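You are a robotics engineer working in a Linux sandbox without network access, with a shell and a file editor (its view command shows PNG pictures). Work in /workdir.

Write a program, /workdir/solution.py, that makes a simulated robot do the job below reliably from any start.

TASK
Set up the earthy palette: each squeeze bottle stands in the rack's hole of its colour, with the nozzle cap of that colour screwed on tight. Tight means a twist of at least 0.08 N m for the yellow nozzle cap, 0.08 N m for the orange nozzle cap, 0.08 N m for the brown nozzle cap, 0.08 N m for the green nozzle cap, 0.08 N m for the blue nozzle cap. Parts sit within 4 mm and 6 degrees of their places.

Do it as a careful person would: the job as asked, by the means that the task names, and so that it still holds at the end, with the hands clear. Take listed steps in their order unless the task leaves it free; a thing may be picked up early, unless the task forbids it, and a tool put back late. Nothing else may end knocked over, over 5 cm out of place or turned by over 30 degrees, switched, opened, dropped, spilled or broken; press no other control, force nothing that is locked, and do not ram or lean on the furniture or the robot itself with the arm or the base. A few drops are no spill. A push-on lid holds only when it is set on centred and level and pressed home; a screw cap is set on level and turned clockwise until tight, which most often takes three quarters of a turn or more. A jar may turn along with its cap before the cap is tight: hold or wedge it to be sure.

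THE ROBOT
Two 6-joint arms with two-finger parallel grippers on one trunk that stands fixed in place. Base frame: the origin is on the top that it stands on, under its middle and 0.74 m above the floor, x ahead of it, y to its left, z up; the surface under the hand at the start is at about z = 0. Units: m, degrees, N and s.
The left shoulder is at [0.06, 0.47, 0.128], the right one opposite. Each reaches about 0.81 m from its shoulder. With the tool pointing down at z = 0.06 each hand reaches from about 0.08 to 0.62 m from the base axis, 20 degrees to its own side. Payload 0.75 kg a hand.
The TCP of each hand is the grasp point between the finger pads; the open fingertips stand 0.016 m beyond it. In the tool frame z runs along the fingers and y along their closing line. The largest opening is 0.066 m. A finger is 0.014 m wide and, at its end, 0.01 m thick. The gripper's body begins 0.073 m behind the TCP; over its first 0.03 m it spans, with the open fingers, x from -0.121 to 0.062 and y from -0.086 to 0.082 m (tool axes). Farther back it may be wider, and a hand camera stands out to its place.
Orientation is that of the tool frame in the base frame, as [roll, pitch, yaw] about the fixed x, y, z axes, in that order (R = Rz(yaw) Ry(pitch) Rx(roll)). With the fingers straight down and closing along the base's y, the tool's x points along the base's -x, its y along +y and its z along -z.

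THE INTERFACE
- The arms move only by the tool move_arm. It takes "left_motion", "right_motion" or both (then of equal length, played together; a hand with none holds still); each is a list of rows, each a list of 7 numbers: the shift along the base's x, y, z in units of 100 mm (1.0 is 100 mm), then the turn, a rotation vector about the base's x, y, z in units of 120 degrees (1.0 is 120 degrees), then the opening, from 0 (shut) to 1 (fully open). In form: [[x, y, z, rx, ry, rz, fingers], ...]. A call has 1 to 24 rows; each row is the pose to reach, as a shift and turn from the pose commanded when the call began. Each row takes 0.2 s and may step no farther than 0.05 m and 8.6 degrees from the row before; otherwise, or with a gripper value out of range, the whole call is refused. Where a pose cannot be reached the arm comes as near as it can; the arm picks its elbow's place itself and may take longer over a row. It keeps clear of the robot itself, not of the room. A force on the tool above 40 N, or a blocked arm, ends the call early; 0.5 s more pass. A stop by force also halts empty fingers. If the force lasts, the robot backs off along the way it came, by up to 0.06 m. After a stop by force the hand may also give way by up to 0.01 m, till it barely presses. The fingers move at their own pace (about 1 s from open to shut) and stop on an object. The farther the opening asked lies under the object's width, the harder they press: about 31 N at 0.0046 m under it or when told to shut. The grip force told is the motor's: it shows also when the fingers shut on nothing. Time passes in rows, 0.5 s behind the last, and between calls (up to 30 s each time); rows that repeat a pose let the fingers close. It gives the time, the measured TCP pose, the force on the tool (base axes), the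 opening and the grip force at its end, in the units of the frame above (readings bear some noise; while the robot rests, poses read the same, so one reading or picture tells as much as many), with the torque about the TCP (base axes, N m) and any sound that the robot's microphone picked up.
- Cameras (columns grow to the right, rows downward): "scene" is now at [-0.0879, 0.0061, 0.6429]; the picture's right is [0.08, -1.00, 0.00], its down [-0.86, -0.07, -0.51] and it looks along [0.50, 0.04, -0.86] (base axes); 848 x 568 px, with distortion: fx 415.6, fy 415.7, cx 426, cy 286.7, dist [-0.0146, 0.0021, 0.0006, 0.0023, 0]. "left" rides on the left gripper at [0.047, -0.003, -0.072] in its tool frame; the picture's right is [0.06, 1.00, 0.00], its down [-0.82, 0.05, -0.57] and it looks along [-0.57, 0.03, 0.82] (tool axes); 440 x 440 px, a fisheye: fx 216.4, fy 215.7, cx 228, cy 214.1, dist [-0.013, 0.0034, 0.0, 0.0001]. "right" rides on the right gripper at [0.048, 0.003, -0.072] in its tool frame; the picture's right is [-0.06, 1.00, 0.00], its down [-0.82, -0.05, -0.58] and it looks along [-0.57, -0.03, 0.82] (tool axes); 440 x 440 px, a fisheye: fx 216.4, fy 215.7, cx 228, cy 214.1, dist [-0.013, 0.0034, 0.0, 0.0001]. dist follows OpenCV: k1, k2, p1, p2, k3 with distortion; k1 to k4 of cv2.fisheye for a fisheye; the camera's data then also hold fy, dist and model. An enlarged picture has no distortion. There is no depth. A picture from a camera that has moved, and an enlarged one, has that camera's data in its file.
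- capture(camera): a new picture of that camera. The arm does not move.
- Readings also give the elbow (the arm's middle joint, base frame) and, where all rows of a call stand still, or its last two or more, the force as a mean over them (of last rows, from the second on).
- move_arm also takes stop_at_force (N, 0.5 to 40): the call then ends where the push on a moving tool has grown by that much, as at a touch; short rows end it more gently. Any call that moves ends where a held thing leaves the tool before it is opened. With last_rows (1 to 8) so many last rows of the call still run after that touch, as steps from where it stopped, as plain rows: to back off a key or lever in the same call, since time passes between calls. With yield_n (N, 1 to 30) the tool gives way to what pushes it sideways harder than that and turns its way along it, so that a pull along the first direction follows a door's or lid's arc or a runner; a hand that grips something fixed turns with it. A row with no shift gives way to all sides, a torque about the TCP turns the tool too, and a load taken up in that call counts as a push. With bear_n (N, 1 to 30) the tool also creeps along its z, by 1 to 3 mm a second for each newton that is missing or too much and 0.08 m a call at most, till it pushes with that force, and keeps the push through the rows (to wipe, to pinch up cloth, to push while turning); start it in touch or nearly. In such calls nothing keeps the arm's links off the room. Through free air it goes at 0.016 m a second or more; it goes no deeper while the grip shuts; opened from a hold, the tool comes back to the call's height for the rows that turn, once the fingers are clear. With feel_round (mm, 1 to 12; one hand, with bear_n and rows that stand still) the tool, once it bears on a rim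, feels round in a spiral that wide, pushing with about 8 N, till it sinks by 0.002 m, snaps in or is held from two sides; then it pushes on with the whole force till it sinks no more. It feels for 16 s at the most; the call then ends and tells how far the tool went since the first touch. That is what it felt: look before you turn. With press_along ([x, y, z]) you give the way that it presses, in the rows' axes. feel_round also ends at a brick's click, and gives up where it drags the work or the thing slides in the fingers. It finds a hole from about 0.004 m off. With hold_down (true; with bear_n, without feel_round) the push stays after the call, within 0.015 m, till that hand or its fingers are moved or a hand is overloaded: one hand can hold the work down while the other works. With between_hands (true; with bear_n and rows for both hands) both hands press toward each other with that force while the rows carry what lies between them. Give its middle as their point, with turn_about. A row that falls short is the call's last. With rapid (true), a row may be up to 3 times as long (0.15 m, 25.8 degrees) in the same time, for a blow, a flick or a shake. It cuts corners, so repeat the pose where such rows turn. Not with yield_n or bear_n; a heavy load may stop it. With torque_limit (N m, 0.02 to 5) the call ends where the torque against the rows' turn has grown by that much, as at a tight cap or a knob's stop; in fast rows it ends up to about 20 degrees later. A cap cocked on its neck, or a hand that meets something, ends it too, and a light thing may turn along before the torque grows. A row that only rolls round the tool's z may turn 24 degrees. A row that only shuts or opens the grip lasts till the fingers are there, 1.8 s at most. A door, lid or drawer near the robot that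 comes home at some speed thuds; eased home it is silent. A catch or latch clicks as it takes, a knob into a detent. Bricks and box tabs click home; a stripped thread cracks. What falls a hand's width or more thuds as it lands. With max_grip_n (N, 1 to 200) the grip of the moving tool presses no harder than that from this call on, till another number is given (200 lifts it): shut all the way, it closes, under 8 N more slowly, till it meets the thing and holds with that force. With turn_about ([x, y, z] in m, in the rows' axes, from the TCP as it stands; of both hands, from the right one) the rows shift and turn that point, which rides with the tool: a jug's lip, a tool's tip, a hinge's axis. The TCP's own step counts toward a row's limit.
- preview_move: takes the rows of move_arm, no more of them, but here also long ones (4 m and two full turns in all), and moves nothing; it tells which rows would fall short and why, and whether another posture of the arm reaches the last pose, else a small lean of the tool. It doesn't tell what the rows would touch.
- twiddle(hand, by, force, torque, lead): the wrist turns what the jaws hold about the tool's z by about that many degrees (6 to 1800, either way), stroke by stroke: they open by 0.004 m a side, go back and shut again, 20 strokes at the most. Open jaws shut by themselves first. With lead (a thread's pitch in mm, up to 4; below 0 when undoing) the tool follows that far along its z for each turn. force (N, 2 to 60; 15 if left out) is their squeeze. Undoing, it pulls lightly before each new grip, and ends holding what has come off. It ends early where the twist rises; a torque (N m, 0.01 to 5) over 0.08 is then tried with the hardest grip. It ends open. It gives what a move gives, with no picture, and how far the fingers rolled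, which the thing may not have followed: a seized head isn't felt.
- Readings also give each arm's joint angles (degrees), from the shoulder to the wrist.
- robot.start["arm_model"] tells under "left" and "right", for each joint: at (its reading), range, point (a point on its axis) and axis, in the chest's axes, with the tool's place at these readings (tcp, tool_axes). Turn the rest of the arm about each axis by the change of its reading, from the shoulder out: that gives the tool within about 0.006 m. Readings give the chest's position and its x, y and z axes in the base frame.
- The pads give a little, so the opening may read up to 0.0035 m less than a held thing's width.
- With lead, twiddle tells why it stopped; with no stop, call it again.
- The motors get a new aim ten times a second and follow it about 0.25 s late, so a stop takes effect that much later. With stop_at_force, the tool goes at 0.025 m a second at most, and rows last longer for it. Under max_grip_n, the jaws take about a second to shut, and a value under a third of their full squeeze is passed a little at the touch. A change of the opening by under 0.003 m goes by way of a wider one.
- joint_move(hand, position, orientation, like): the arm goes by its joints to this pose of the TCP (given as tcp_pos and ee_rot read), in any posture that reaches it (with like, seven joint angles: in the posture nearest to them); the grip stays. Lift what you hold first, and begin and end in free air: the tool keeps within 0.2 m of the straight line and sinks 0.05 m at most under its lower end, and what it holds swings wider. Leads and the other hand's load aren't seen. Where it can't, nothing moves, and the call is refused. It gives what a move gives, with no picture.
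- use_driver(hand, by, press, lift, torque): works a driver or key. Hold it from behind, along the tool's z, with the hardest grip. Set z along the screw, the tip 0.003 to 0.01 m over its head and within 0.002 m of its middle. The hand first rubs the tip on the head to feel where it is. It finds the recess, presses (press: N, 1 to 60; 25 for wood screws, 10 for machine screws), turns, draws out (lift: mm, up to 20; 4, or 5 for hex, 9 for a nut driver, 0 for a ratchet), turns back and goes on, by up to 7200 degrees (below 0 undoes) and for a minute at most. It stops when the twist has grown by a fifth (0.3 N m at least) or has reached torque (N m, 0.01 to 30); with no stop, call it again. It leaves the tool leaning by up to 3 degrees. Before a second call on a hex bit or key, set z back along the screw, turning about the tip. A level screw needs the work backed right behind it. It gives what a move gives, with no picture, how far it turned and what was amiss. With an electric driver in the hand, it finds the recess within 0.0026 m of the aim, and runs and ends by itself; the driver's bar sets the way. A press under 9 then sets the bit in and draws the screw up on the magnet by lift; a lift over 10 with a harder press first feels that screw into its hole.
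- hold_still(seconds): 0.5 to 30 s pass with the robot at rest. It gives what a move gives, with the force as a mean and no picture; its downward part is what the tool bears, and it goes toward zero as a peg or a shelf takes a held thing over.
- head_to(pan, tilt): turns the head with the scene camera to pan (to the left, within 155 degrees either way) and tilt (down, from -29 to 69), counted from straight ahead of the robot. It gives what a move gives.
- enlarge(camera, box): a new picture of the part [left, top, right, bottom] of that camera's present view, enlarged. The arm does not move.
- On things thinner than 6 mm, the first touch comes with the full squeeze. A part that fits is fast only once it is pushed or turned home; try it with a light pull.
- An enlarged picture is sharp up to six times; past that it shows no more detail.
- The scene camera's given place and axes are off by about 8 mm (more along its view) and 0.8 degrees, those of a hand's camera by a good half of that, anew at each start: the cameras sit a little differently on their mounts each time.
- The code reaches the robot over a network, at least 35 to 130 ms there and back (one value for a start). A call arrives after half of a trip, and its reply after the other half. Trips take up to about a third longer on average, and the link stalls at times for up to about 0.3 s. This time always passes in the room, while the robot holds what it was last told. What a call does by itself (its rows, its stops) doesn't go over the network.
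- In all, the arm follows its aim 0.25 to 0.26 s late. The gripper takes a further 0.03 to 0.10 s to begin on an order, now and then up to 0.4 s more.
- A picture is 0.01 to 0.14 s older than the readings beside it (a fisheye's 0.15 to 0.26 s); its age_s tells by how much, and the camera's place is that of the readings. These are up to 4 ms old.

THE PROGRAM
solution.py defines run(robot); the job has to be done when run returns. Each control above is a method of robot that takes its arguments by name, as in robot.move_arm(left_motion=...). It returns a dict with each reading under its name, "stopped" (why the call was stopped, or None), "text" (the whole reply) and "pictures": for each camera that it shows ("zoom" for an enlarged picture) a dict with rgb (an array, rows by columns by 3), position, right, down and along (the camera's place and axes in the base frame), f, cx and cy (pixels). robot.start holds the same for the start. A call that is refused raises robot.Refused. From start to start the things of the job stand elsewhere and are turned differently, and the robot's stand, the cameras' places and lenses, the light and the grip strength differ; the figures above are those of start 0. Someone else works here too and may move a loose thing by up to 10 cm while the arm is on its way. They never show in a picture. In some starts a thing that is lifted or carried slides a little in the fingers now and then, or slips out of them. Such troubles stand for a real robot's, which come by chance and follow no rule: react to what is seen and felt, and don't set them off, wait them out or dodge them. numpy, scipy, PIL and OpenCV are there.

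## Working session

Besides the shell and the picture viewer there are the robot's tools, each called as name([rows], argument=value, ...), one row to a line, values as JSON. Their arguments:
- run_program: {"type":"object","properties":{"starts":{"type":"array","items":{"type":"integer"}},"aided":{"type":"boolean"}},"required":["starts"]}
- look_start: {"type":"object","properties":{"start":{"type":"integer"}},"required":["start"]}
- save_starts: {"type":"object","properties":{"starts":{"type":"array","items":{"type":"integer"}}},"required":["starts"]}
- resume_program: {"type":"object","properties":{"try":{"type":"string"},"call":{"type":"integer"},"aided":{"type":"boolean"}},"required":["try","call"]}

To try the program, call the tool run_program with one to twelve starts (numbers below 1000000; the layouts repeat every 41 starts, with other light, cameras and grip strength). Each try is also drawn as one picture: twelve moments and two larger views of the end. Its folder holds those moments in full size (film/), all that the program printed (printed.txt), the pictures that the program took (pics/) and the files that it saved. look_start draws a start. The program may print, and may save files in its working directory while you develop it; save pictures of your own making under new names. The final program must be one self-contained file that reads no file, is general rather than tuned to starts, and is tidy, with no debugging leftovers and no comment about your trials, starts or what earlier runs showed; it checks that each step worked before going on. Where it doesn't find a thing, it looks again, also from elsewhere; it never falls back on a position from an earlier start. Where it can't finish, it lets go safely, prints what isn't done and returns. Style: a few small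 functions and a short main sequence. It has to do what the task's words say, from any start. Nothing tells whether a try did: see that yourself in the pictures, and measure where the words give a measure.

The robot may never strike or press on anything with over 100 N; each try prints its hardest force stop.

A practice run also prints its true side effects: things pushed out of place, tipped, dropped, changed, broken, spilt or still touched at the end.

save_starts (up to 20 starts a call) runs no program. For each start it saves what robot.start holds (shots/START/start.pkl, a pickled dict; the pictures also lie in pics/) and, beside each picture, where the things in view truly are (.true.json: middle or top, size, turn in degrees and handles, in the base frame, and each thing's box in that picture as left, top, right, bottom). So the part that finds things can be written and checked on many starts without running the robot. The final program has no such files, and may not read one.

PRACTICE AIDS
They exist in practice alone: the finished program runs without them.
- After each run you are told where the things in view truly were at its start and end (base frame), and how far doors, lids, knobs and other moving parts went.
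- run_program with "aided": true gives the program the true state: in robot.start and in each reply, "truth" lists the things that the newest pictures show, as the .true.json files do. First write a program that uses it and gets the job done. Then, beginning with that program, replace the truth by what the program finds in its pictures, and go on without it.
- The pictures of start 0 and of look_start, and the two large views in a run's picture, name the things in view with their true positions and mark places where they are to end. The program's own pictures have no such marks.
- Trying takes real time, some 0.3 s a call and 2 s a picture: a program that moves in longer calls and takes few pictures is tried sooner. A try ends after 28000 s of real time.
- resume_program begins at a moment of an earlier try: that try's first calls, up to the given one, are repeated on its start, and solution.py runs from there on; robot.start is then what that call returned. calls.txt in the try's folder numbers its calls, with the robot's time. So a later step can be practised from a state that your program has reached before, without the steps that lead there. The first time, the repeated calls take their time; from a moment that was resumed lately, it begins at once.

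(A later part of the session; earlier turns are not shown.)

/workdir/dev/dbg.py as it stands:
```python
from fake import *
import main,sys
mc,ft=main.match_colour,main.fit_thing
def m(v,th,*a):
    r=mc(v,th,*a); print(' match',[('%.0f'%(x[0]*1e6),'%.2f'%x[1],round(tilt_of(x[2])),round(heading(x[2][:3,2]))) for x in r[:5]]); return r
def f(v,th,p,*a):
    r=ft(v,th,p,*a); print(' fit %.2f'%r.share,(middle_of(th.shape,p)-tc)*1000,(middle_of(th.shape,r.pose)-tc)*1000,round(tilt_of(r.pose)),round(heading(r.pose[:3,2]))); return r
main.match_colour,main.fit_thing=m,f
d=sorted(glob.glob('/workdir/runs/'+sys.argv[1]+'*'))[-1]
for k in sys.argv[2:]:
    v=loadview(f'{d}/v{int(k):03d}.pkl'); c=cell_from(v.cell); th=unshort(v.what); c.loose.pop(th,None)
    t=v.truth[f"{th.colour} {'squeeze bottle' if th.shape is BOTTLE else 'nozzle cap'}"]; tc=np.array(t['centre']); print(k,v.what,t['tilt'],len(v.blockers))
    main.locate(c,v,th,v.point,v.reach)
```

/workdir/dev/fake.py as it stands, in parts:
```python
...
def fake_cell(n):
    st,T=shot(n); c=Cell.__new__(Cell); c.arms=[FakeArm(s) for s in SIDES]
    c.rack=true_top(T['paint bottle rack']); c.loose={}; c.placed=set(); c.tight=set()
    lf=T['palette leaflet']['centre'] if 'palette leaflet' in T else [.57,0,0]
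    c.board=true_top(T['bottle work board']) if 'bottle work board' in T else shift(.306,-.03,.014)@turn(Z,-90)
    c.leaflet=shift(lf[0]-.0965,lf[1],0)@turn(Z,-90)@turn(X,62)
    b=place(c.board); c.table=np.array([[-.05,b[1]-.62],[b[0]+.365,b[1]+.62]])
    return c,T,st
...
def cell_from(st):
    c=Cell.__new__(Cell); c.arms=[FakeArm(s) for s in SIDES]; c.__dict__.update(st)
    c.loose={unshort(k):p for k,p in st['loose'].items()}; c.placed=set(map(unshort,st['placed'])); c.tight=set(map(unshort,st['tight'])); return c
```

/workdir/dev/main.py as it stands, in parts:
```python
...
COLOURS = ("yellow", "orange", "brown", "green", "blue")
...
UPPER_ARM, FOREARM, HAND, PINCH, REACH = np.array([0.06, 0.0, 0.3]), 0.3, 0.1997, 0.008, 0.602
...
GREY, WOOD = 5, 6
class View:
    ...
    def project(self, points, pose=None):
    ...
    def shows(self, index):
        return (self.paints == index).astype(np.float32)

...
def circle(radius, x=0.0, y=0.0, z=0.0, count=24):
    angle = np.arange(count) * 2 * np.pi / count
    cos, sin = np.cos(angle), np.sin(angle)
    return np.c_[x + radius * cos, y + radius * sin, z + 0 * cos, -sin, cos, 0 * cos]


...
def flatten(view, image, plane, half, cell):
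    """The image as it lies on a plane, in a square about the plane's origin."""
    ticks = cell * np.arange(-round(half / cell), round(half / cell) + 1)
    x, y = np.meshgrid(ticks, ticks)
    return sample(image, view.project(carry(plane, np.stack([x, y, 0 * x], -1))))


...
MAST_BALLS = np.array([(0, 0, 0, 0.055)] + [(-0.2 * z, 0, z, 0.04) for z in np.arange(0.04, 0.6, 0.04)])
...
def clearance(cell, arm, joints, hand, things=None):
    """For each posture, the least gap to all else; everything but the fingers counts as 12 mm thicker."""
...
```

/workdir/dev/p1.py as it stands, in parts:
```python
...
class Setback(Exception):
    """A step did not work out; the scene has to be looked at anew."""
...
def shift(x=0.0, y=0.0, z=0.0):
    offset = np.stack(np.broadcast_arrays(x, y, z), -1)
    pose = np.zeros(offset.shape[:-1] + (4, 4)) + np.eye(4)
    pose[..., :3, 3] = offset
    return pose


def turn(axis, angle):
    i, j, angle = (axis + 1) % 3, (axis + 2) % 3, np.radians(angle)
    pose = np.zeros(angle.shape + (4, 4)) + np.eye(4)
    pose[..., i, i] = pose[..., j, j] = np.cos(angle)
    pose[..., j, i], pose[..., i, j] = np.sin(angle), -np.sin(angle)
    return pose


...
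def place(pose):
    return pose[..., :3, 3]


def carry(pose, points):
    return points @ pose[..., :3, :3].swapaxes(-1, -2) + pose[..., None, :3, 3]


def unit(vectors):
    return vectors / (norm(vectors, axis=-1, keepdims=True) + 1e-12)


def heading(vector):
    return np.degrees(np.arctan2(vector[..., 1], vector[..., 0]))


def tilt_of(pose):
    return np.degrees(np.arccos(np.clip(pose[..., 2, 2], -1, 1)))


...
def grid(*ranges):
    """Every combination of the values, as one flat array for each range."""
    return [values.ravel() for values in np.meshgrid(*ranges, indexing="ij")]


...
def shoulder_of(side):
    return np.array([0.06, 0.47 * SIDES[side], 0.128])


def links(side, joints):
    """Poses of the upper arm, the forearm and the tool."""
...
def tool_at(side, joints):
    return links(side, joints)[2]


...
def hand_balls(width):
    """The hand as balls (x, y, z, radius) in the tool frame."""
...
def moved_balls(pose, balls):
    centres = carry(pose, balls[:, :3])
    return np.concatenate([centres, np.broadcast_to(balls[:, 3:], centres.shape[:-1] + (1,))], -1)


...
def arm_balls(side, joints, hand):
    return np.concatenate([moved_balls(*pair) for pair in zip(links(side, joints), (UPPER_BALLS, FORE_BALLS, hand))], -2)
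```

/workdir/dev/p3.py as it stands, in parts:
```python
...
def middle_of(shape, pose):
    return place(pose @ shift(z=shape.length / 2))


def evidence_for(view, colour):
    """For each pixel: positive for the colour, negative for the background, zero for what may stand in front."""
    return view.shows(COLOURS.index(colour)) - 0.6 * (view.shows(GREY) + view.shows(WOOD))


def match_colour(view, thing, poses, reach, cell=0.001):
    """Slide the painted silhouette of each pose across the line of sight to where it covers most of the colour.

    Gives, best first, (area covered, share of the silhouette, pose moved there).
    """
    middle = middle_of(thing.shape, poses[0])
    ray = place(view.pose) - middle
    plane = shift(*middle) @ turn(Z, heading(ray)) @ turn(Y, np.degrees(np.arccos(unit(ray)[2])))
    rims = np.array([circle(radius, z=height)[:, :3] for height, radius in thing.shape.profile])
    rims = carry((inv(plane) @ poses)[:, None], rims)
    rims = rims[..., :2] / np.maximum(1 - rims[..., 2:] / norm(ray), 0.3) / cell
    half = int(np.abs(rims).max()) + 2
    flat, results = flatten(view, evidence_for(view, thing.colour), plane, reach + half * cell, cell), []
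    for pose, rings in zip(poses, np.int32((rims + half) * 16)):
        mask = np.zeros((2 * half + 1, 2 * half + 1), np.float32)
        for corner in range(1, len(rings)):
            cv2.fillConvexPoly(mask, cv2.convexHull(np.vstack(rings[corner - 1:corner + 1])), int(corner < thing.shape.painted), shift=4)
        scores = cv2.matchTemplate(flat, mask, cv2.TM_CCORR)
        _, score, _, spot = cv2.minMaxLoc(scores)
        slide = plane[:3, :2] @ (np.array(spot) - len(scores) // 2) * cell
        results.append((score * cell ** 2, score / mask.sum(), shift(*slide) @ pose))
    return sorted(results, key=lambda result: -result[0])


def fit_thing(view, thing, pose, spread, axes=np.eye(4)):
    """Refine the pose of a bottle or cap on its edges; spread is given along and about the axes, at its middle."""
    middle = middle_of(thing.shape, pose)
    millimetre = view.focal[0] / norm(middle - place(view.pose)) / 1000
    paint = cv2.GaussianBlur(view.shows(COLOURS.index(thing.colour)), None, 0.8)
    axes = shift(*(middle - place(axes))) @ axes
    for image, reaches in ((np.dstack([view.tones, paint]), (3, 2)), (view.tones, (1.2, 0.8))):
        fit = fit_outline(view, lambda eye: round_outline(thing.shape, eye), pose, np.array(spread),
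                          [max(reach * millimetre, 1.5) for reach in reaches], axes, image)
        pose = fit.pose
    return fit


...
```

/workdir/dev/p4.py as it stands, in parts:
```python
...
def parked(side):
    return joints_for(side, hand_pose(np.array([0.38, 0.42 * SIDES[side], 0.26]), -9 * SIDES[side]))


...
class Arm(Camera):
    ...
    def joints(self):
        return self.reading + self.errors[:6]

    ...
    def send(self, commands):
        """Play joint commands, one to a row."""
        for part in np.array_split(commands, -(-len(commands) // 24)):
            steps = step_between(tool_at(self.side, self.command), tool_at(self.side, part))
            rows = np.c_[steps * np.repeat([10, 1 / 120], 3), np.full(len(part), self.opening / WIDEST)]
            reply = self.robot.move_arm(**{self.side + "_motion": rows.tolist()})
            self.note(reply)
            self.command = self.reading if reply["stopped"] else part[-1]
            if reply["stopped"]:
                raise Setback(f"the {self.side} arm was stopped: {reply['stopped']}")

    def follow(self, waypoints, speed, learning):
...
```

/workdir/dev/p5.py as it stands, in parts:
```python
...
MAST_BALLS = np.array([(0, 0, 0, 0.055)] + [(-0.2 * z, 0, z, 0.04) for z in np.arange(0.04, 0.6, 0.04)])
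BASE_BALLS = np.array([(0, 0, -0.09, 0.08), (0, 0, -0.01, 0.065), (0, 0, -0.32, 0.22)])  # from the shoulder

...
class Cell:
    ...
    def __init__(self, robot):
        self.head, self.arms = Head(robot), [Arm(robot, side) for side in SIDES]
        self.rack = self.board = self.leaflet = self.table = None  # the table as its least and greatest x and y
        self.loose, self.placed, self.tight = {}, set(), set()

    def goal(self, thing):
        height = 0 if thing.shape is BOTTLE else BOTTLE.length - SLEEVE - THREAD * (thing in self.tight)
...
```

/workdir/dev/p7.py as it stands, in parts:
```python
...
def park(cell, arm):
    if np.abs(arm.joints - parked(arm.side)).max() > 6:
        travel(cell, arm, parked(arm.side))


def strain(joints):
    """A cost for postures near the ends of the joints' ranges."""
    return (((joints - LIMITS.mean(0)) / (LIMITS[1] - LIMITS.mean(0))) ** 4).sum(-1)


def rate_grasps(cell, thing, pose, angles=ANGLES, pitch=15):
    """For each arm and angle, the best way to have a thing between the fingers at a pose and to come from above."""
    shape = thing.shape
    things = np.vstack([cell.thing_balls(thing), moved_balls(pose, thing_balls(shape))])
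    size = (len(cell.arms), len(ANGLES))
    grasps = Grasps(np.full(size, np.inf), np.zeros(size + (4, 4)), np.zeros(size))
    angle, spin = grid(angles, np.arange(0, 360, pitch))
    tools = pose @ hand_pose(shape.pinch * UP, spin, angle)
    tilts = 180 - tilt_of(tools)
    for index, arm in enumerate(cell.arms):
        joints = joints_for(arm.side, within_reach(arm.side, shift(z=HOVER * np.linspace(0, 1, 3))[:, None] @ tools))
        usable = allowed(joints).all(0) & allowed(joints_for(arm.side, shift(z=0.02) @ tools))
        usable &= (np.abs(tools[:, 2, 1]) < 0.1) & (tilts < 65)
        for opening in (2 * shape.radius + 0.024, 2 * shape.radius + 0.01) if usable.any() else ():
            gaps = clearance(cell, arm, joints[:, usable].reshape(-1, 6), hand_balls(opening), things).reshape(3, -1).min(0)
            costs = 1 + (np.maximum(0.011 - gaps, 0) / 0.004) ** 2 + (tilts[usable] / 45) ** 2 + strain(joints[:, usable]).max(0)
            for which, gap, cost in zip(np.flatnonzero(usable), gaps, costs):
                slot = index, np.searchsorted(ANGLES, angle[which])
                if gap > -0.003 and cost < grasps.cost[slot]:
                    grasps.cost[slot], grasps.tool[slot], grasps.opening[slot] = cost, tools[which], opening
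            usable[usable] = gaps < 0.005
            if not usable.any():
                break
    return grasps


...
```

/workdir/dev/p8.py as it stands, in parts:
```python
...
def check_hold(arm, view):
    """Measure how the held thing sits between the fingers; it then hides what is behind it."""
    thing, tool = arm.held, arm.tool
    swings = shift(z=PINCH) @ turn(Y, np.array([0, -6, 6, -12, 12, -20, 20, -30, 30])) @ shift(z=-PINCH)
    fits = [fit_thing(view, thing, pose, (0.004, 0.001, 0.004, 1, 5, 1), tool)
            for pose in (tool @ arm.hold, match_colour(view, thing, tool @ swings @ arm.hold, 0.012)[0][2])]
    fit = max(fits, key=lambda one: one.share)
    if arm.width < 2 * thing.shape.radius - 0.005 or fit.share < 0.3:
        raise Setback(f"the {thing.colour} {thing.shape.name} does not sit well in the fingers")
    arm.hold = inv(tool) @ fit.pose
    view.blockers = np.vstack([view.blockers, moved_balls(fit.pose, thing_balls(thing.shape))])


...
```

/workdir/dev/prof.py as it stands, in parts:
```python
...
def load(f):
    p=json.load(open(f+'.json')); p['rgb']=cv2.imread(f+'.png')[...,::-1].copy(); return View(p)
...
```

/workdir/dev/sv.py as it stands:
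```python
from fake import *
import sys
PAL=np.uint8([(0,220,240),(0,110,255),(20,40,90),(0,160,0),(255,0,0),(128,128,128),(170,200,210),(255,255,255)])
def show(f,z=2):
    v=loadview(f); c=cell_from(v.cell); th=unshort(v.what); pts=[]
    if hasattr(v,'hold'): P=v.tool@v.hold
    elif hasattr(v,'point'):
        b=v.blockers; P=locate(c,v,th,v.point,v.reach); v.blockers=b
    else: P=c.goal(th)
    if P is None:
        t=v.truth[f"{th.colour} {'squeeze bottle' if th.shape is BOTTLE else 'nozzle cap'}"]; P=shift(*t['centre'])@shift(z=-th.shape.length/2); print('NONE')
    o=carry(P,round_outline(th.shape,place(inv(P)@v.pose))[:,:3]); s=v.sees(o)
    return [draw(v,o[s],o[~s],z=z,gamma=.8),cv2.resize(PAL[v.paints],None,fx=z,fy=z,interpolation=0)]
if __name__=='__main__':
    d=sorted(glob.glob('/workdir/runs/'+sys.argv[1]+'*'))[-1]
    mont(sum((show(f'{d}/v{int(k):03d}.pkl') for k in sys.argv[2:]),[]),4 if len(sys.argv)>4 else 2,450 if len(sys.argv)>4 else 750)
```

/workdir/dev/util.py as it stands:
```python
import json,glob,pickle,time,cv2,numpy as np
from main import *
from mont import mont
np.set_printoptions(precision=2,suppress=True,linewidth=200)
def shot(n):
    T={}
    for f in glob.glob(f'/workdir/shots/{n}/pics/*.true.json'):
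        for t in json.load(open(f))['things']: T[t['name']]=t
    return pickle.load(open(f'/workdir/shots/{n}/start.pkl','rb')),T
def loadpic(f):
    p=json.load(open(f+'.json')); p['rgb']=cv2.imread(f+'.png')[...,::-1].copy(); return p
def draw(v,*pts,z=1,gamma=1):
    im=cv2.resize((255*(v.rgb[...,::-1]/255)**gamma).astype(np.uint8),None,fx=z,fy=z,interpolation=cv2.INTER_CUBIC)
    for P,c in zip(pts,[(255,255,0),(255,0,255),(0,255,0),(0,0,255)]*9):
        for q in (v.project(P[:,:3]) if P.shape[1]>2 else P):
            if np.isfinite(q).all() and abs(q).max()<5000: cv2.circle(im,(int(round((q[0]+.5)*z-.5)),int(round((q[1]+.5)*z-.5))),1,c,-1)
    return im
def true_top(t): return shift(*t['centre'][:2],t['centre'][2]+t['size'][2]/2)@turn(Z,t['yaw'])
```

```bash
cd /workdir/dev; cat > t9.py <<'E'
from fake import *
import re
out=pickle.load(open('../runs/029_start15/prev.pkl','rb'))
hb=hand_balls(.06); D=[]
for k,(side,Q,text) in enumerate(out):
    m=re.findall(r'row (\d+): the arm would meet.*?short by ([\d.]+) m',text)
    if m:
        f=int(m[0][0])-1; s=float(m[0][1])
        if f==0: continue
        t=1-s/.02; q=Q[f-1]+t*(Q[f]-Q[f-1]); D.append((k,side,q,True))
    else: D.append((k,side,Q[-1],False))
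pickle.dump(D,open('selfc.pkl','wb'))
c,T,st=fake_cell(15); c.boxes=lambda:[]
R=[]
for k,side,q,b in D:
    if not b: continue
    arm=c.arms[side=='right']; g=clearance(c,arm,q[None],hb)[0]*1000
    up,fo,to=links(side,q); B=moved_balls(to,hb)
    if k%4<2:
        w=shift(*shoulder_of(side))@turn(Z,q[0])
        L=carry(inv(w),B[:,:3]); d=norm(L,axis=1)-B[:,3]; i=d.argmin()
        Lu=carry(inv(up),B[:,:3]); du=np.hypot(Lu[:,0],Lu[:,1])-B[:,3]+(Lu[:,2]<0); j=du.argmin()
        R.append((g,k,'base',q[:3].round(),i,(L[i]*1000).round(),round(d[i]*1000),'upper',j,(Lu[j]*1000).round(),round(du[j]*1000)))
    else:
        A=arm_balls(side,q,hb); d=cdist(A[:,:3],MAST_BALLS[:,:3])-A[:,3:]-MAST_BALLS[:,3]; i,j=np.unravel_index(d.argmin(),d.shape)
        R.append((g,k,'mast',q.round(),i-9,(A[i]*1000).round(),j))
for kind in ('base','mast'):
    for r in sorted([r for r in R if r[2]==kind],key=lambda r:-r[0])[:50 if kind=='base' else 10]: print('%.0f'%r[0],*r[1:])
E
python t9.py
```

```text
34 93 base [-45.  -0. 143.] 10 [136.  12.  -4.] 111 upper 2 [155.  82.  15.] 158
33 57 base [-22.   2. 142.] 9 [136.   4.  -7.] 111 upper 0 [147.  75.  65.] 127
29 76 base [ 44. -23. 159.] 10 [123. -61. -23.] 113 upper 4 [168.   0.  20.] 123
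26 5 base [ 81. -21. 162.] 10 [109. -73. -30.] 108 upper 4 [154.   0.  15.] 109
25 1 base [115. -11. 144.] 5 [123. -10.  21.] 100 upper 0 [149. -87.  51.] 135
25 17 base [-43. -22. 147.] 0 [106.  62.  60.] 99 upper 0 [121.  62.  16.] 98
23 16 base [-39.  -8. 145.] 9 [124.  14.   9.] 99 upper 0 [149.  91.  46.] 136
19 85 base [ 30.  -3. 157.] 5 [116.  67. -56.] 120 upper 4 [178.  -0.  25.] 133
19 9 base [ 16.  -7. 147.] 5 [119. -25.   0.] 95 upper 0 [150. -98.  41.] 141
17 89 base [109. -42. 149.] 2 [86. 24. 57.] 88 upper 3 [178.  -0.   2.] 138
17 44 base [-97.  -9. 155.] 14 [102.  60. -24.] 95 upper 4 [186.  -0.  28.] 141
16 105 base [ 16. -27. 150.] 14 [111.  31.  21.] 91 upper 4 [208.  -0.  39.] 163
16 100 base [-51. -20. 145.] 14 [101. -17.  50.] 88 upper 14 [112. -17.  12.] 88
16 96 base [-72. -33. 164.] 4 [111.  -0.  86.] 96 upper 4 [140.  -0.  11.] 95
14 72 base [  7. -20. 148.] 9 [112.  20.  18.] 89 upper 0 [159. 101.   2.] 150
13 77 base [-28. -33. 147.] 9 [ 94. -12.  57.] 85 upper 3 [194.   0.   3.] 154
13 60 base [ 36. -25. 153.] 5 [110.  33.   5.] 89 upper 4 [198.  -0.  34.] 153
12 33 base [101. -27. 148.] 5 [108.   6.  31.] 86 upper 4 [218.   0.  45.] 173
12 113 base [-21. -28. 150.] 14 [106.  26.  26.] 87 upper 4 [210.   0.  40.] 165
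12 36 base [-66. -10. 150.] 9 [102.  50.  10.] 88 upper 3 [185.  34.   4.] 148
10 41 base [ 14. -19. 152.] 5 [111.  23.  -4.] 87 upper 4 [202.  -0.  36.] 157
9 104 base [ 10. -40. 150.] 0 [67. 54. 80.] 79 upper 0 [102.  54.  19.] 78
9 29 base [ 44. -23. 151.] 9 [110.   0.   6.] 85 upper 4 [206.   0.  38.] 161
9 12 base [  7. -27. 152.] 14 [105.  27.  16.] 84 upper 4 [202.  -0.  36.] 157
5 32 base [-99. -38. 145.] 31 [58. 36. 31.] 65 upper 33 [62. 49.  4.] 69
4 101 base [  4. -33. 156.] 14 [93. 48. 11.] 79 upper 4 [181.  -0.  26.] 136
2 45 base [ 95. -26. 159.] 2 [ 95.  -9. -27.] 81 upper 4 [170.   0.  21.] 125
2 69 base [ 13. -39. 153.] 2 [85. 22. 29.] 75 upper 4 [195.   0.  32.] 150
1 80 base [-88. -29. 145.] 32 [64. 31. 20.] 64 upper 40 [91. 18. 11.] 79
-0 108 base [-40. -36. 147.] 33 [71. 18.  7.] 63 upper 10 [101. -15.  17.] 76
-2 4 base [-101.  -36.  156.] 2 [ 88. -22.  11.] 74 upper 4 [184.   0.  27.] 139
-2 68 base [-79. -24. 153.] 10 [100.  -3.   1.] 74 upper 4 [195.   0.  32.] 150
-2 97 base [ 48. -22. 143.] 26 [ 57. -33.   4.] 61 upper 38 [ 84. -14.   8.] 72
-3 92 base [-73. -39. 152.] 0 [61. 50. 70.] 68 upper 0 [92. 50. 15.] 66
-4 81 base [ 70. -34. 163.] 10 [ 68. -71.   0.] 73 upper 4 [147.   0.  13.] 102
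-5 48 base [ -6. -48. 148.] 32 [60. 17. 22.] 56 upper 9 [96.  2. 32.] 70
-6 56 base [-65. -50. 149.] 35 [61.  2. 31.] 56 upper 5 [89.  4. 24.] 63
-7 84 base [-46. -51. 148.] 32 [60. -2. 22.] 54 upper 9 [93. -2. 30.] 67
-7 73 base [ 93. -48. 150.] 38 [ 68. -13.  20.] 59 upper 14 [ 85. -11.  14.] 60
-8 88 base [-54. -54. 155.] 10 [ 39. -48.  62.] 61 upper 10 [ 73. -48.   5.] 61
-9 21 base [-22. -36. 152.] 0 [67. 46. 57.] 62 upper 0 [88. 46.  7.] 61
-10 28 base [-58. -33. 158.] 2 [85. -8. -6.] 67 upper 4 [174.   0.  23.] 129
-11 109 base [-34. -53. 148.] 28 [ 54. -19.  12.] 52 upper 0 [107.  50.  63.] 80
-15 0 base [-60. -41. 157.] 5 [68. 41. 27.] 58 upper 4 [179.  -0.  25.] 134
-18 24 base [-11. -35. 159.] 2 [76. -6. -4.] 59 upper 4 [169.   0.  21.] 124
-19 20 base [-57. -43. 156.] 2 [67. 13. 24.] 54 upper 4 [182.   0.  26.] 137
-20 65 base [ 92. -41. 157.] 0 [ 75. -45.  26.] 53 upper 4 [176.  -0.  24.] 131
-25 52 base [-39. -52. 159.] 9 [ 22. -47.  48.] 45 upper 9 [ 52. -47.  12.] 44
-25 116 base [ 11. -37. 153.] 0 [ 52. -26.  59.] 45 upper 0 [ 77. -26.  15.] 43
18 34 mast [-81.  46.  57. -10. 102. -21.] 17 [64. -1. 39.  2.] 0
14 50 mast [-76.  16. 111. -40.  59. 111.] 16 [45. 39. 44.  2.] 0
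6 74 mast [-83.  25.  88.  -7.  73. -44.] 10 [ 52. -18. 152.  26.] 3
-5 95 mast [105.  24. 111. -37.  74. 141.] 14 [ 36. -51.  78.  26.] 2
-8 38 mast [-89.  29. 100.  29.  90.  30.] 0 [74. 44. 45. 38.] 0
-8 18 mast [ -93.   29.  105.   75.   39. -113.] 4 [ 36.  57. 154.  45.] 4
-12 54 mast [-85.  42.  69.   6.  97.  12.] 5 [ 45.  -9. 102.  26.] 2
-13 98 mast [ -90.   27.   92.    5.   68. -145.] 2 [37. -9. 99. 18.] 2
-14 23 mast [ 86.  33.  78.   0.  69. -56.] 9 [ 37. -17. 130.  26.] 3
-17 75 mast [ 88.  21.  95.  -0.  64. 164.] 10 [ 12. -42. 147.  26.] 3
```

```bash
cd /workdir/dev; cat > t10.py <<'E'
from fake import *
from scipy.optimize import differential_evolution as de
D=pickle.load(open('selfc.pkl','rb'))
for kind in (0,1):
    d=[x for x in D if (x[0]%4<2)==(kind==0)]
    T=np.array([tool_at(s,q) for k,s,q,b in d]); blk=np.array([x[3] for x in d])
    O=np.array([shoulder_of(s) if kind==0 else [0,0,0] for k,s,q,b in d])
    def gaps(p):
        zs=p[0:1]; 
        P=carry(T,np.array([[p[1],p[2],p[0]],[p[1],-p[2],p[0]],[0,0,p[3]],[p[8],0,-.11]]))-O[:,None]
        P[...,0]-=p[9]
        P[...,2]=np.maximum(P[...,2]-p[4],0)
        return (norm(P,axis=-1)-np.array([p[5],p[5],p[6],p[7]])).min(1)
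    def cost(p):
        g=gaps(p); return (np.sqrt(g[blk]**2+1e-6).sum()+np.maximum(-g[~blk],0).sum())
    r=de(cost,[(-.15,-.03),(-.03,.03),(0,.08),(-.05,.02),(-.1,.1) if kind==0 else (0,.3),(.03,.25),(.03,.2),(.03,.2),(-.1,0),(-.05,.05)],seed=0,maxiter=150,tol=1e-3)
    print(r.x*1000); g=gaps(r.x)*1000; print(np.sort(g[blk]).round()); print(np.sort(g[~blk]).round())
E
OMP_NUM_THREADS=1 python t10.py
```

```text
[-50.76  -1.3   44.64 -37.95 -93.44 151.94 138.25 189.35 -10.07  -2.1 ]
[-18. -11.  -9.  -9.  -9.  -8.  -7.  -6.  -6.  -4.  -3.  -3.  -2.  -2.  -2.  -1.  -1.  -1.  -0.  -0.  -0.  -0.  -0.   0.   0.   0.   1.   1.   3.   3.   3.   3.   4.   4.   4.   4.   6.   6.   7.
   8.   8.   8.   9.   9.  10.  12.  12.  15.  16.]
[-78. -44. -26. -15.  -2.   5.   9.  18.  19.  19.]
[-95.01   6.53  58.74   8.   121.44  66.47  70.    53.71 -82.75  -0.  ]
[-17. -14. -12.  -9.  -7.  -5.  -5.  -2.  -1.  -1.  -1.   0.   0.   0.   0.   0.   0.   1.   2.   3.   4.   4.   5.   6.  14.  15.  17.  17.  21.  22.  37.  46.  57.]
[-4. -0. -0. -0.  0.  0.  0.  0.  0.  0.  0.  0.  0.  0.  0.  0.  0.  0.  0.  0.  0.  0.  0.  1.  1.  1.]
```

```bash
cd /workdir/dev; export OMP_NUM_THREADS=1; grep -h -m3 -i "out of reach" ../runs/028_start15/*.txt | cut -c1-400; python sv.py 028 30 26 2>&1 | tail -3; python dbg.py 028 30 26; cat ../runs/028_start15/log.txt | cut -c1-160 | sed -n 1,60p
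```

```text
 273 SHORT ["left hand out of reach, approached as far as the arm can: row 3 (row 3: the arm would meet the robot's body; short by 0.008 m and 0.0 degrees)"]
 274 SHORT ["left hand out of reach, approached as far as the arm can: row 1 (row 1: the arm would meet the robot's body; short by 0.013 m and 1.0 degrees)"]
 274 SHORT ["left hand out of reach, approached as far as the arm can: row 1 (row 1: the arm would meet the robot's body; short by 0.012 m and 1.0 degrees)"]
NONE
NONE
30 blB 0 65
 match [('480', '0.25', 0, 0), ('77', '0.03', 90, -150), ('66', '0.02', 90, 30), ('55', '0.02', 90, -135), ('36', '0.01', 90, 45)]
 fit 0.14 [20.91  9.52  0.  ] [21.88  8.5   1.15] 1 -8
26 blB 0 93
 match [('1551', '0.70', 0, 0), ('1397', '0.60', 90, 15), ('1348', '0.54', 90, -165), ('1265', '0.54', 90, 0), ('1239', '0.49', 90, 180)]
 fit 0.35 [ 0.15 -0.68  0.  ] [ 0.55 -1.44  0.73] 1 148
 fit 0.14 [  0.37  -1.75 -31.2 ] [  0.45  -1.61 -31.95] 89 15
 fit 0.17 [-42.28 -10.92 -45.2 ] [-41.36 -10.75 -44.91] 91 -166
   4   find_rack 0.70 [-12.    7.1   4.5  -0.1   0.4   0.7]
  17   find_rack 0.76 [ 7.7  3.4  4.3  1.1 -2.8 -1.5]
  69   find_rack 0.57 [-11.7  -5.4   7.8  -1.3   1.6   2.1]
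 115   sightings  0.74:0.2 0.68:0.1 0.70:0.7 0.73:0.9 0.80:0.9 0.70:1.2 0.69:1.4 0.62:1.4 0.57:1.4 0.61:1.4 0.59:1.4 0.54:3.1 0.51:3.0
 115   cal scene [ 7.7 -7.4 -7.1  0.1 -0.4 -0.6] [122.  107.1  89.8]
 115   cal left [ 0.6  0.2 -0.7 -2.1  0.5 -1.1  1.1  1.9  2.5 -0.  -0.3 -0.1] [142.8 123.9 107.8]
 115   cal right [ 0.8  0.3 -0.2 -2.7 -0.2  3.2 -5.   3.   5.3  0.1  0.8  0.2] [122.2 107.1  89.1]
 115   rack [-0.4 -3.  -0.   0.  -0.   0.2] board [-0.8 -3.3  7. ] leaflet [ -88.9   -0.9 -133. ] table [ -50. -630.  680.  635.]
 115   locate yeB [ 0.2 -0.  -0.4] tilt 0/0 v014
 115   locate orB [-0.1  0.8 -0.3] tilt 0/0 v015
 115   locate brB [-2.2 -0.6  1.3] tilt 0/0 v016
 115   locate grB [ 1.   0.4 -0.7] tilt 0/0 v017
 115   locate blB NONE v018
 115   locate blB NONE v019
 115   locate yeC [-0.7 -0.7  0.3] tilt 0/0 v020
 115   locate orC [-0.9  0.   0.4] tilt 0/0 v021
 115   locate brC [-1.7 -0.4  0.8] tilt 0/0 v022
 115   locate grC [-1.7  0.8  1.4] tilt 0/0 v023
 115   locate blC [-2.1  0.1  1.3] tilt 0/0 v024
 115    in place blB False v025
 115 SWEEP ['blB']
 133   locate blB NONE v026
 136   locate blB [1.3 1.7 1.7] tilt 0/0 v027
 140 MOVE yeB left cost 2.1 home tilt 0 real 229
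 144   locate yeB [ 1.5  0.5 -1.3] tilt 0/0 v028
 153    hold [ 1.2 -0.3  0.1] tilt 1/0 pinch [-0.4 -0.5  6. ] [ -0.1   0.1 -57.3] v029
 160    sink True [-0.3 -0.5 -0.5] 
 166   locate blB NONE v030
 166 MOVE orB left cost 2.3 home tilt 0 real 276
 172   locate orB [0.5 1.7 1.4] tilt 0/0 v031
 182    hold [1.  0.5 0.1] tilt 0/0 pinch [-1.1 -0.3  7.9] [  0.8   0.  -57.3] v032
 189    sink True [ 0.7 -1.2 -0.1] 
 195   locate blB NONE v033
 195 MOVE brB left cost 2.4 home tilt 10 real 325
 201   locate brB [ 1.7 -0.1 -0.2] tilt 0/0 v034
 212    hold [ 1.3 -0.   0.3] tilt 0/0 pinch [ 0.1 -0.3  8.6] [ -9.7  -0.2 -56.5] v035
 221    sink True [ 0.4  0.1 -1. ] 
 228   locate blB NONE v036
 228 MOVE blB right cost 3.0 home tilt 20 real 377
 236   locate blB [-0.8  0.8 -0.9] tilt 0/0 v037
 248    hold [-0.4  0.3 -0.1] tilt 1/1 pinch [-1.   3.3  4.2] [-18.8   0.3 -54.1] v038
 255    sink True [ 0.2  0.5 -0.6] 
 262 MOVE grB left cost 4.4 home tilt 10 real 426
 270   locate grB [ 0.6 -0.3 -0.5] tilt 0/0 v039
 273 SHORT ["left hand out of reach, approached as far as the arm can: row 3 (row 3: the arm would meet the robot's body; short by 0.008 m and 0.0 degrees)"]
 274 SHORT ["left hand out of reach, approached as far as the arm can: row 1 (row 1: the arm would meet the robot's body; short by 0.013 m and 1.0 degrees)"]
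 274 SHORT ["left hand out of reach, approached as far as the arm can: row 1 (row 1: the arm would meet the robot's body; short by 0.012 m and 1.0 degrees)"]
 282 SHORT ['left hand out of reach, approached as far as the arm can: row 14 (row 14: the arm is stretched; short by 0.008 m and 1.0 degrees)']
 282    hold [ 0.4  3.7 17.2] tilt 4/9 pinch [10.1  0.1 14.7] [  1.7   1.6 -57.3] v040
 282 RECOVER <run_path>.Setback: the green bottle cannot be put down as it is held
 284 SHORT ['left hand out of reach, approached as far as the arm can: row 1 (row 1: the arm is stretched; short by 0.023 m and 3.0 degrees)']
 287 MOVE grB left cost 3.4 [175.   0.  14.] tilt 0 real 473
 297 RECOVER <run_path>.Setback: the green bottle does not sit well in the fingers
 305 MOVE grB left cost 3.4 [175.   0.  14.] tilt 0 real 517
 315 RECOVER <run_path>.Setback: the green bottle does not sit well in the fingers
 323 MOVE grB left cost 3.4 [175.   0.  14.] tilt 0 real 561
 332 RECOVER <run_path>.Setback: the green bottle does not sit well in the fingers
 341 MOVE grB left cost 3.4 [175.   0.  14.] tilt 0 real 605
 351 RECOVER <run_path>.Setback: the green bottle does not sit well in the fingers
 359 MOVE grB left cost 3.4 [175.   0.  14.] tilt 0 real 645
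```

View /workdir/pics/a.png

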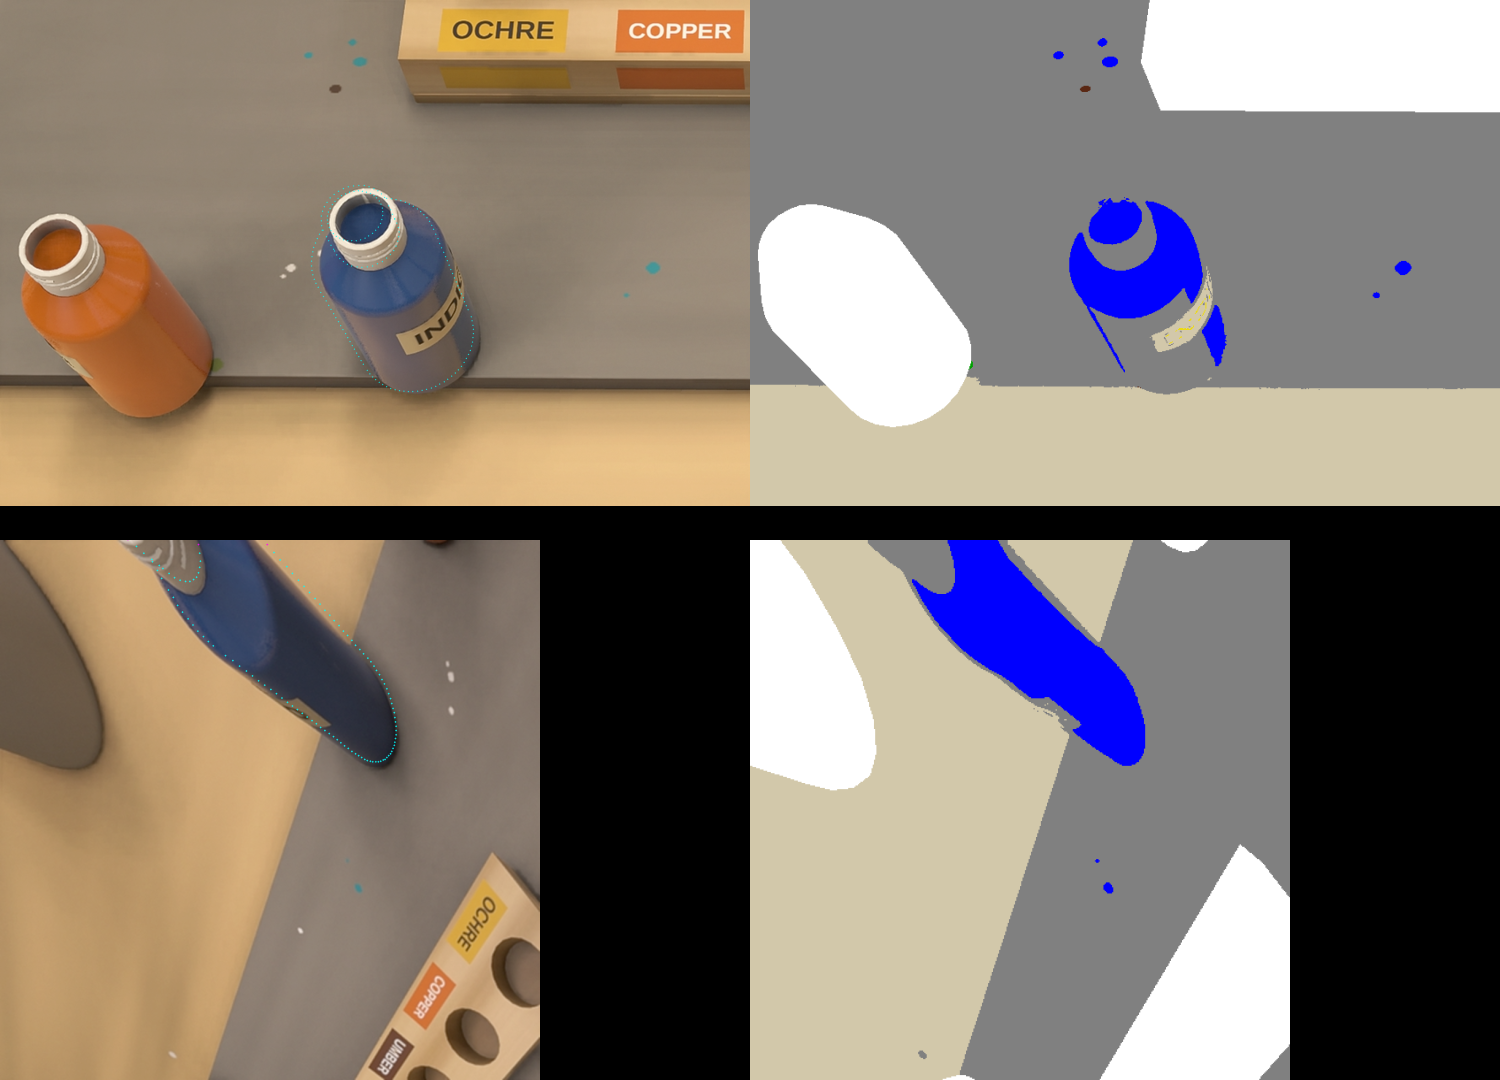

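```bash
cd /workdir/dev; python - <<'E'
import re
def sub(f,a,b,n=1):
    s=open(f).read(); assert s.count(a)>=1,(f,a); open(f,'w').write(s.replace(a,b) if n==0 else s.replace(a,b,n))
s=open('p3.py').read()
a=s.index('def evidence_for'); b=s.index('def fit_thing')
s=s[:a]+'''def match_colour(view, thing, poses, reach, cell=0.001):
    """Slide the painted silhouette of each pose across the line of sight to where it covers most of the colour.

    Background within the silhouette counts against it, but less so on faces seen at a glance, which mirror.
    Gives, best first, (area covered, share of the silhouette, pose moved there).
    """
    middle = middle_of(thing.shape, poses[0])
    ray = place(view.pose) - middle
    plane = shift(*middle) @ turn(Z, heading(ray)) @ turn(Y, np.degrees(np.arccos(unit(ray)[2])))
    rims = np.array([circle(radius, z=height)[:, :3] for height, radius in thing.shape.profile])
    rims = carry((inv(plane) @ poses)[:, None], rims)
    rims = rims[..., :2] / np.maximum(1 - rims[..., 2:] / norm(ray), 0.3) / cell
    half, results = int(np.abs(rims).max()) + 2, []
    evidence = np.dstack([view.shows(COLOURS.index(thing.colour)), view.shows(GREY) + view.shows(WOOD)])
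    flat = flatten(view, evidence, plane, reach + half * cell, cell)
    rise, flare = np.diff(thing.shape.profile, axis=0).T
    for pose, rings in zip(poses, np.int32((rims + half) * 16)):
        mask = np.zeros((2 * half + 1, 2 * half + 1, 2), np.float32)
        facing = np.cos(np.arctan2(rise, -flare) - np.radians(tilt_of(inv(plane) @ pose)))
        for face in range(len(rise)):
            weights = (1, -0.7 * max(facing[face], 0.4) ** 2) if face + 1 < thing.shape.painted else (0, 0)
            cv2.fillConvexPoly(mask, cv2.convexHull(np.vstack(rings[face:face + 2])), weights, shift=4)
        scores = cv2.matchTemplate(flat, mask, cv2.TM_CCORR)
        _, score, _, spot = cv2.minMaxLoc(scores)
        slide = plane[:3, :2] @ (np.array(spot) - len(scores) // 2) * cell
        results.append((score * cell ** 2, score / mask[..., 0].sum(), shift(*slide) @ pose))
    return sorted(results, key=lambda result: -result[0])


'''+s[b:]
open('p3.py','w').write(s)
sub('p3.py',"    millimetre = view.focal[0] / norm(middle - place(view.pose)) / 1000\n","    millimetre = norm(view.project(middle + np.eye(3) / 1000) - view.project(middle[None])) / np.sqrt(2)\n")
sub('p4.py','''            self.command = self.reading if reply["stopped"] else part[-1]
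            if reply["stopped"]:
                raise Setback(f"the {self.side} arm was stopped: {reply['stopped']}")
''','''            self.command = part[-1]
            if reply["stopped"] or "out of reach" in reply["text"]:
                self.command = self.reading + (0 if reply["stopped"] else self.sag)
                raise Setback(f"the {self.side} arm was stopped: {reply['stopped'] or 'out of reach'}")
''')
sub('p5.py',"(0, 0, -0.01, 0.065)","(0, 0, -0.01, 0.08)")
sub('p5.py',"        self.loose, self.placed, self.tight = {}, set(), set()\n","        self.loose, self.placed, self.tight = {}, set(), set()\n        self.mishaps = np.zeros((0, 6))  # postures in which something went wrong\n")
sub('p7.py',"""+ strain(joints[:, usable]).max(0)
""","""+ strain(joints[:, usable]).max(0)
            costs += 3 * (cdist(joints[1, usable], cell.mishaps, "chebyshev") < 14).sum(1)
""")
sub('p9.py',"""        if np.abs(arm.joints - parked(arm.side)).max() > 6:
""","""        if np.abs(arm.joints - parked(arm.side)).max() > 6:
            cell.mishaps = np.vstack([cell.mishaps, arm.joints])
""")
sub('p8.py','''    swings = shift(z=PINCH) @ turn(Y, np.array([0, -6, 6, -12, 12, -20, 20, -30, 30])) @ shift(z=-PINCH)
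''','''    slide, swing = grid((0, -0.006, 0.006, 0.013, 0.02), (0, -6, 6, -12, 12, -20, 20, -30, 30))
    swings = shift(z=PINCH + slide) @ turn(Y, swing) @ shift(z=-PINCH)
''')
sub('fake.py',"c.loose={};","c.mishaps=np.zeros((0,6)); c.loose={};")
sub('fake.py',"c.__dict__.update(st)","c.__dict__.update(st); c.mishaps=np.zeros((0,6))")
E
python build.py; export OMP_NUM_THREADS=1; python dbg.py 028 30 26 14 16 18 19 24 27 37
```

```text
30 blB 0 65
 match [('811', '0.42', 0, 0), ('339', '0.12', 90, 30), ('295', '0.10', 90, 45), ('244', '0.08', 90, 60), ('216', '0.07', 90, 15)]
 fit 0.81 [-0.55 -2.64 -0.  ] [-0.97 -2.49  0.15] 0 -137
26 blB 0 93
 match [('1660', '0.75', 0, 0), ('1578', '0.63', 90, -165), ('1485', '0.59', 90, 180), ('1439', '0.62', 90, 15), ('1396', '0.55', 90, -150)]
 fit 0.75 [ 0.15 -0.68  0.  ] [ 1.56 -1.95  0.2 ] 0 19
 fit 0.50 [-43.71 -11.23 -45.2 ] [-39.43 -13.52 -44.16] 88 -164
 fit 0.48 [-44.66  -6.85 -45.2 ] [-39.36 -11.84 -47.92] 91 -167
14 yeB 0 0
 match [('2022', '0.79', 0, 0), ('1933', '0.74', 90, 30), ('1754', '0.67', 90, 45), ('1711', '0.69', 90, -150), ('1589', '0.63', 90, -135)]
 fit 0.87 [-0.91 -3.53 -0.  ] [-0.31 -3.05 -0.37] 0 -135
 fit 0.48 [ 26.46  14.09 -31.2 ] [ 25.46  13.88 -31.26] 92 33
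 fit 0.31 [ 24.2   17.38 -31.2 ] [ 24.52  16.92 -32.93] 92 39
16 brB 0 20
 match [('1618', '0.64', 0, 0), ('1543', '0.59', 90, 15), ('1405', '0.56', 90, -165), ('1374', '0.52', 90, 0), ('1237', '0.49', 90, 180)]
 fit 0.77 [-1.05 -3.49 -0.  ] [-2.76 -3.64  1.51] 0 17
 fit 0.39 [ 29.68   3.4  -31.2 ] [ 29.63   2.27 -31.35] 92 12
 fit 0.21 [  0.91  -4.06 -31.2 ] [ -0.92  -3.7  -29.88] 91 -167
18 blB 0 40
 match [('815', '0.42', 0, 0), ('341', '0.12', 90, 30), ('298', '0.10', 90, 45), ('247', '0.08', 90, 60), ('215', '0.07', 90, 15)]
 fit 0.82 [-0.55 -2.64 -0.  ] [-0.94 -2.54  0.15] 0 -153
19 blB 0 40
 match [('120', '0.05', 0, 0), ('19', '0.01', 90, -45), ('11', '0.00', 90, -60), ('-49', '-0.02', 90, -30), ('-89', '-0.03', 90, -75)]
24 blC 0 60
 match [('788', '0.93', 0, 0), ('763', '0.92', 113, -45), ('751', '0.91', 113, -60), ('751', '0.85', 90, -45), ('734', '0.82', 90, -60)]
 fit 0.94 [-2.17 -3.79  0.  ] [-2.31 -3.14  0.95] 0 71
 fit 0.50 [  4.66  -8.99 -12.67] [  4.45 -11.13 -14.97] 112 -50
 fit 0.52 [  1.56 -11.53 -12.67] [  4.06 -11.1  -14.59] 112 -51
 fit 0.42 [  5.24 -11.27  -8.8 ] [  4.6  -10.74  -9.2 ] 92 -48
27 blB 0 93
 match [('900', '0.79', 0, 0), ('297', '0.11', 90, -105), ('286', '0.11', 90, -90), ('286', '0.11', 90, -120), ('283', '0.11', 90, -135)]
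 fit 0.69 [ 0.71 -2.2   0.  ] [ 0.97 -1.47  1.6 ] 0 -137
37 blB 0 93
 match [('864', '0.49', 0, 0), ('472', '0.21', 90, 105), ('465', '0.21', 90, 75), ('461', '0.21', 90, 90), ('449', '0.20', 90, 60)]
 fit 0.41 [-1.48 -3.48  0.  ] [-1.32 -3.69  1.29] 0 -104
```

```bash
cd /workdir/dev; export OMP_NUM_THREADS=1; python sv2.py 028 37 28 31 34 39 38
```

```text
v037.pkl blB mm 1.5 0.45
v028.pkl yeB mm 1.3 0.68
v031.pkl orB mm 1.4 0.46
v034.pkl brB mm 1.4 0.55
v039.pkl grB mm 1.4 0.69
v038.pkl blB mm 2.5 0.59
```

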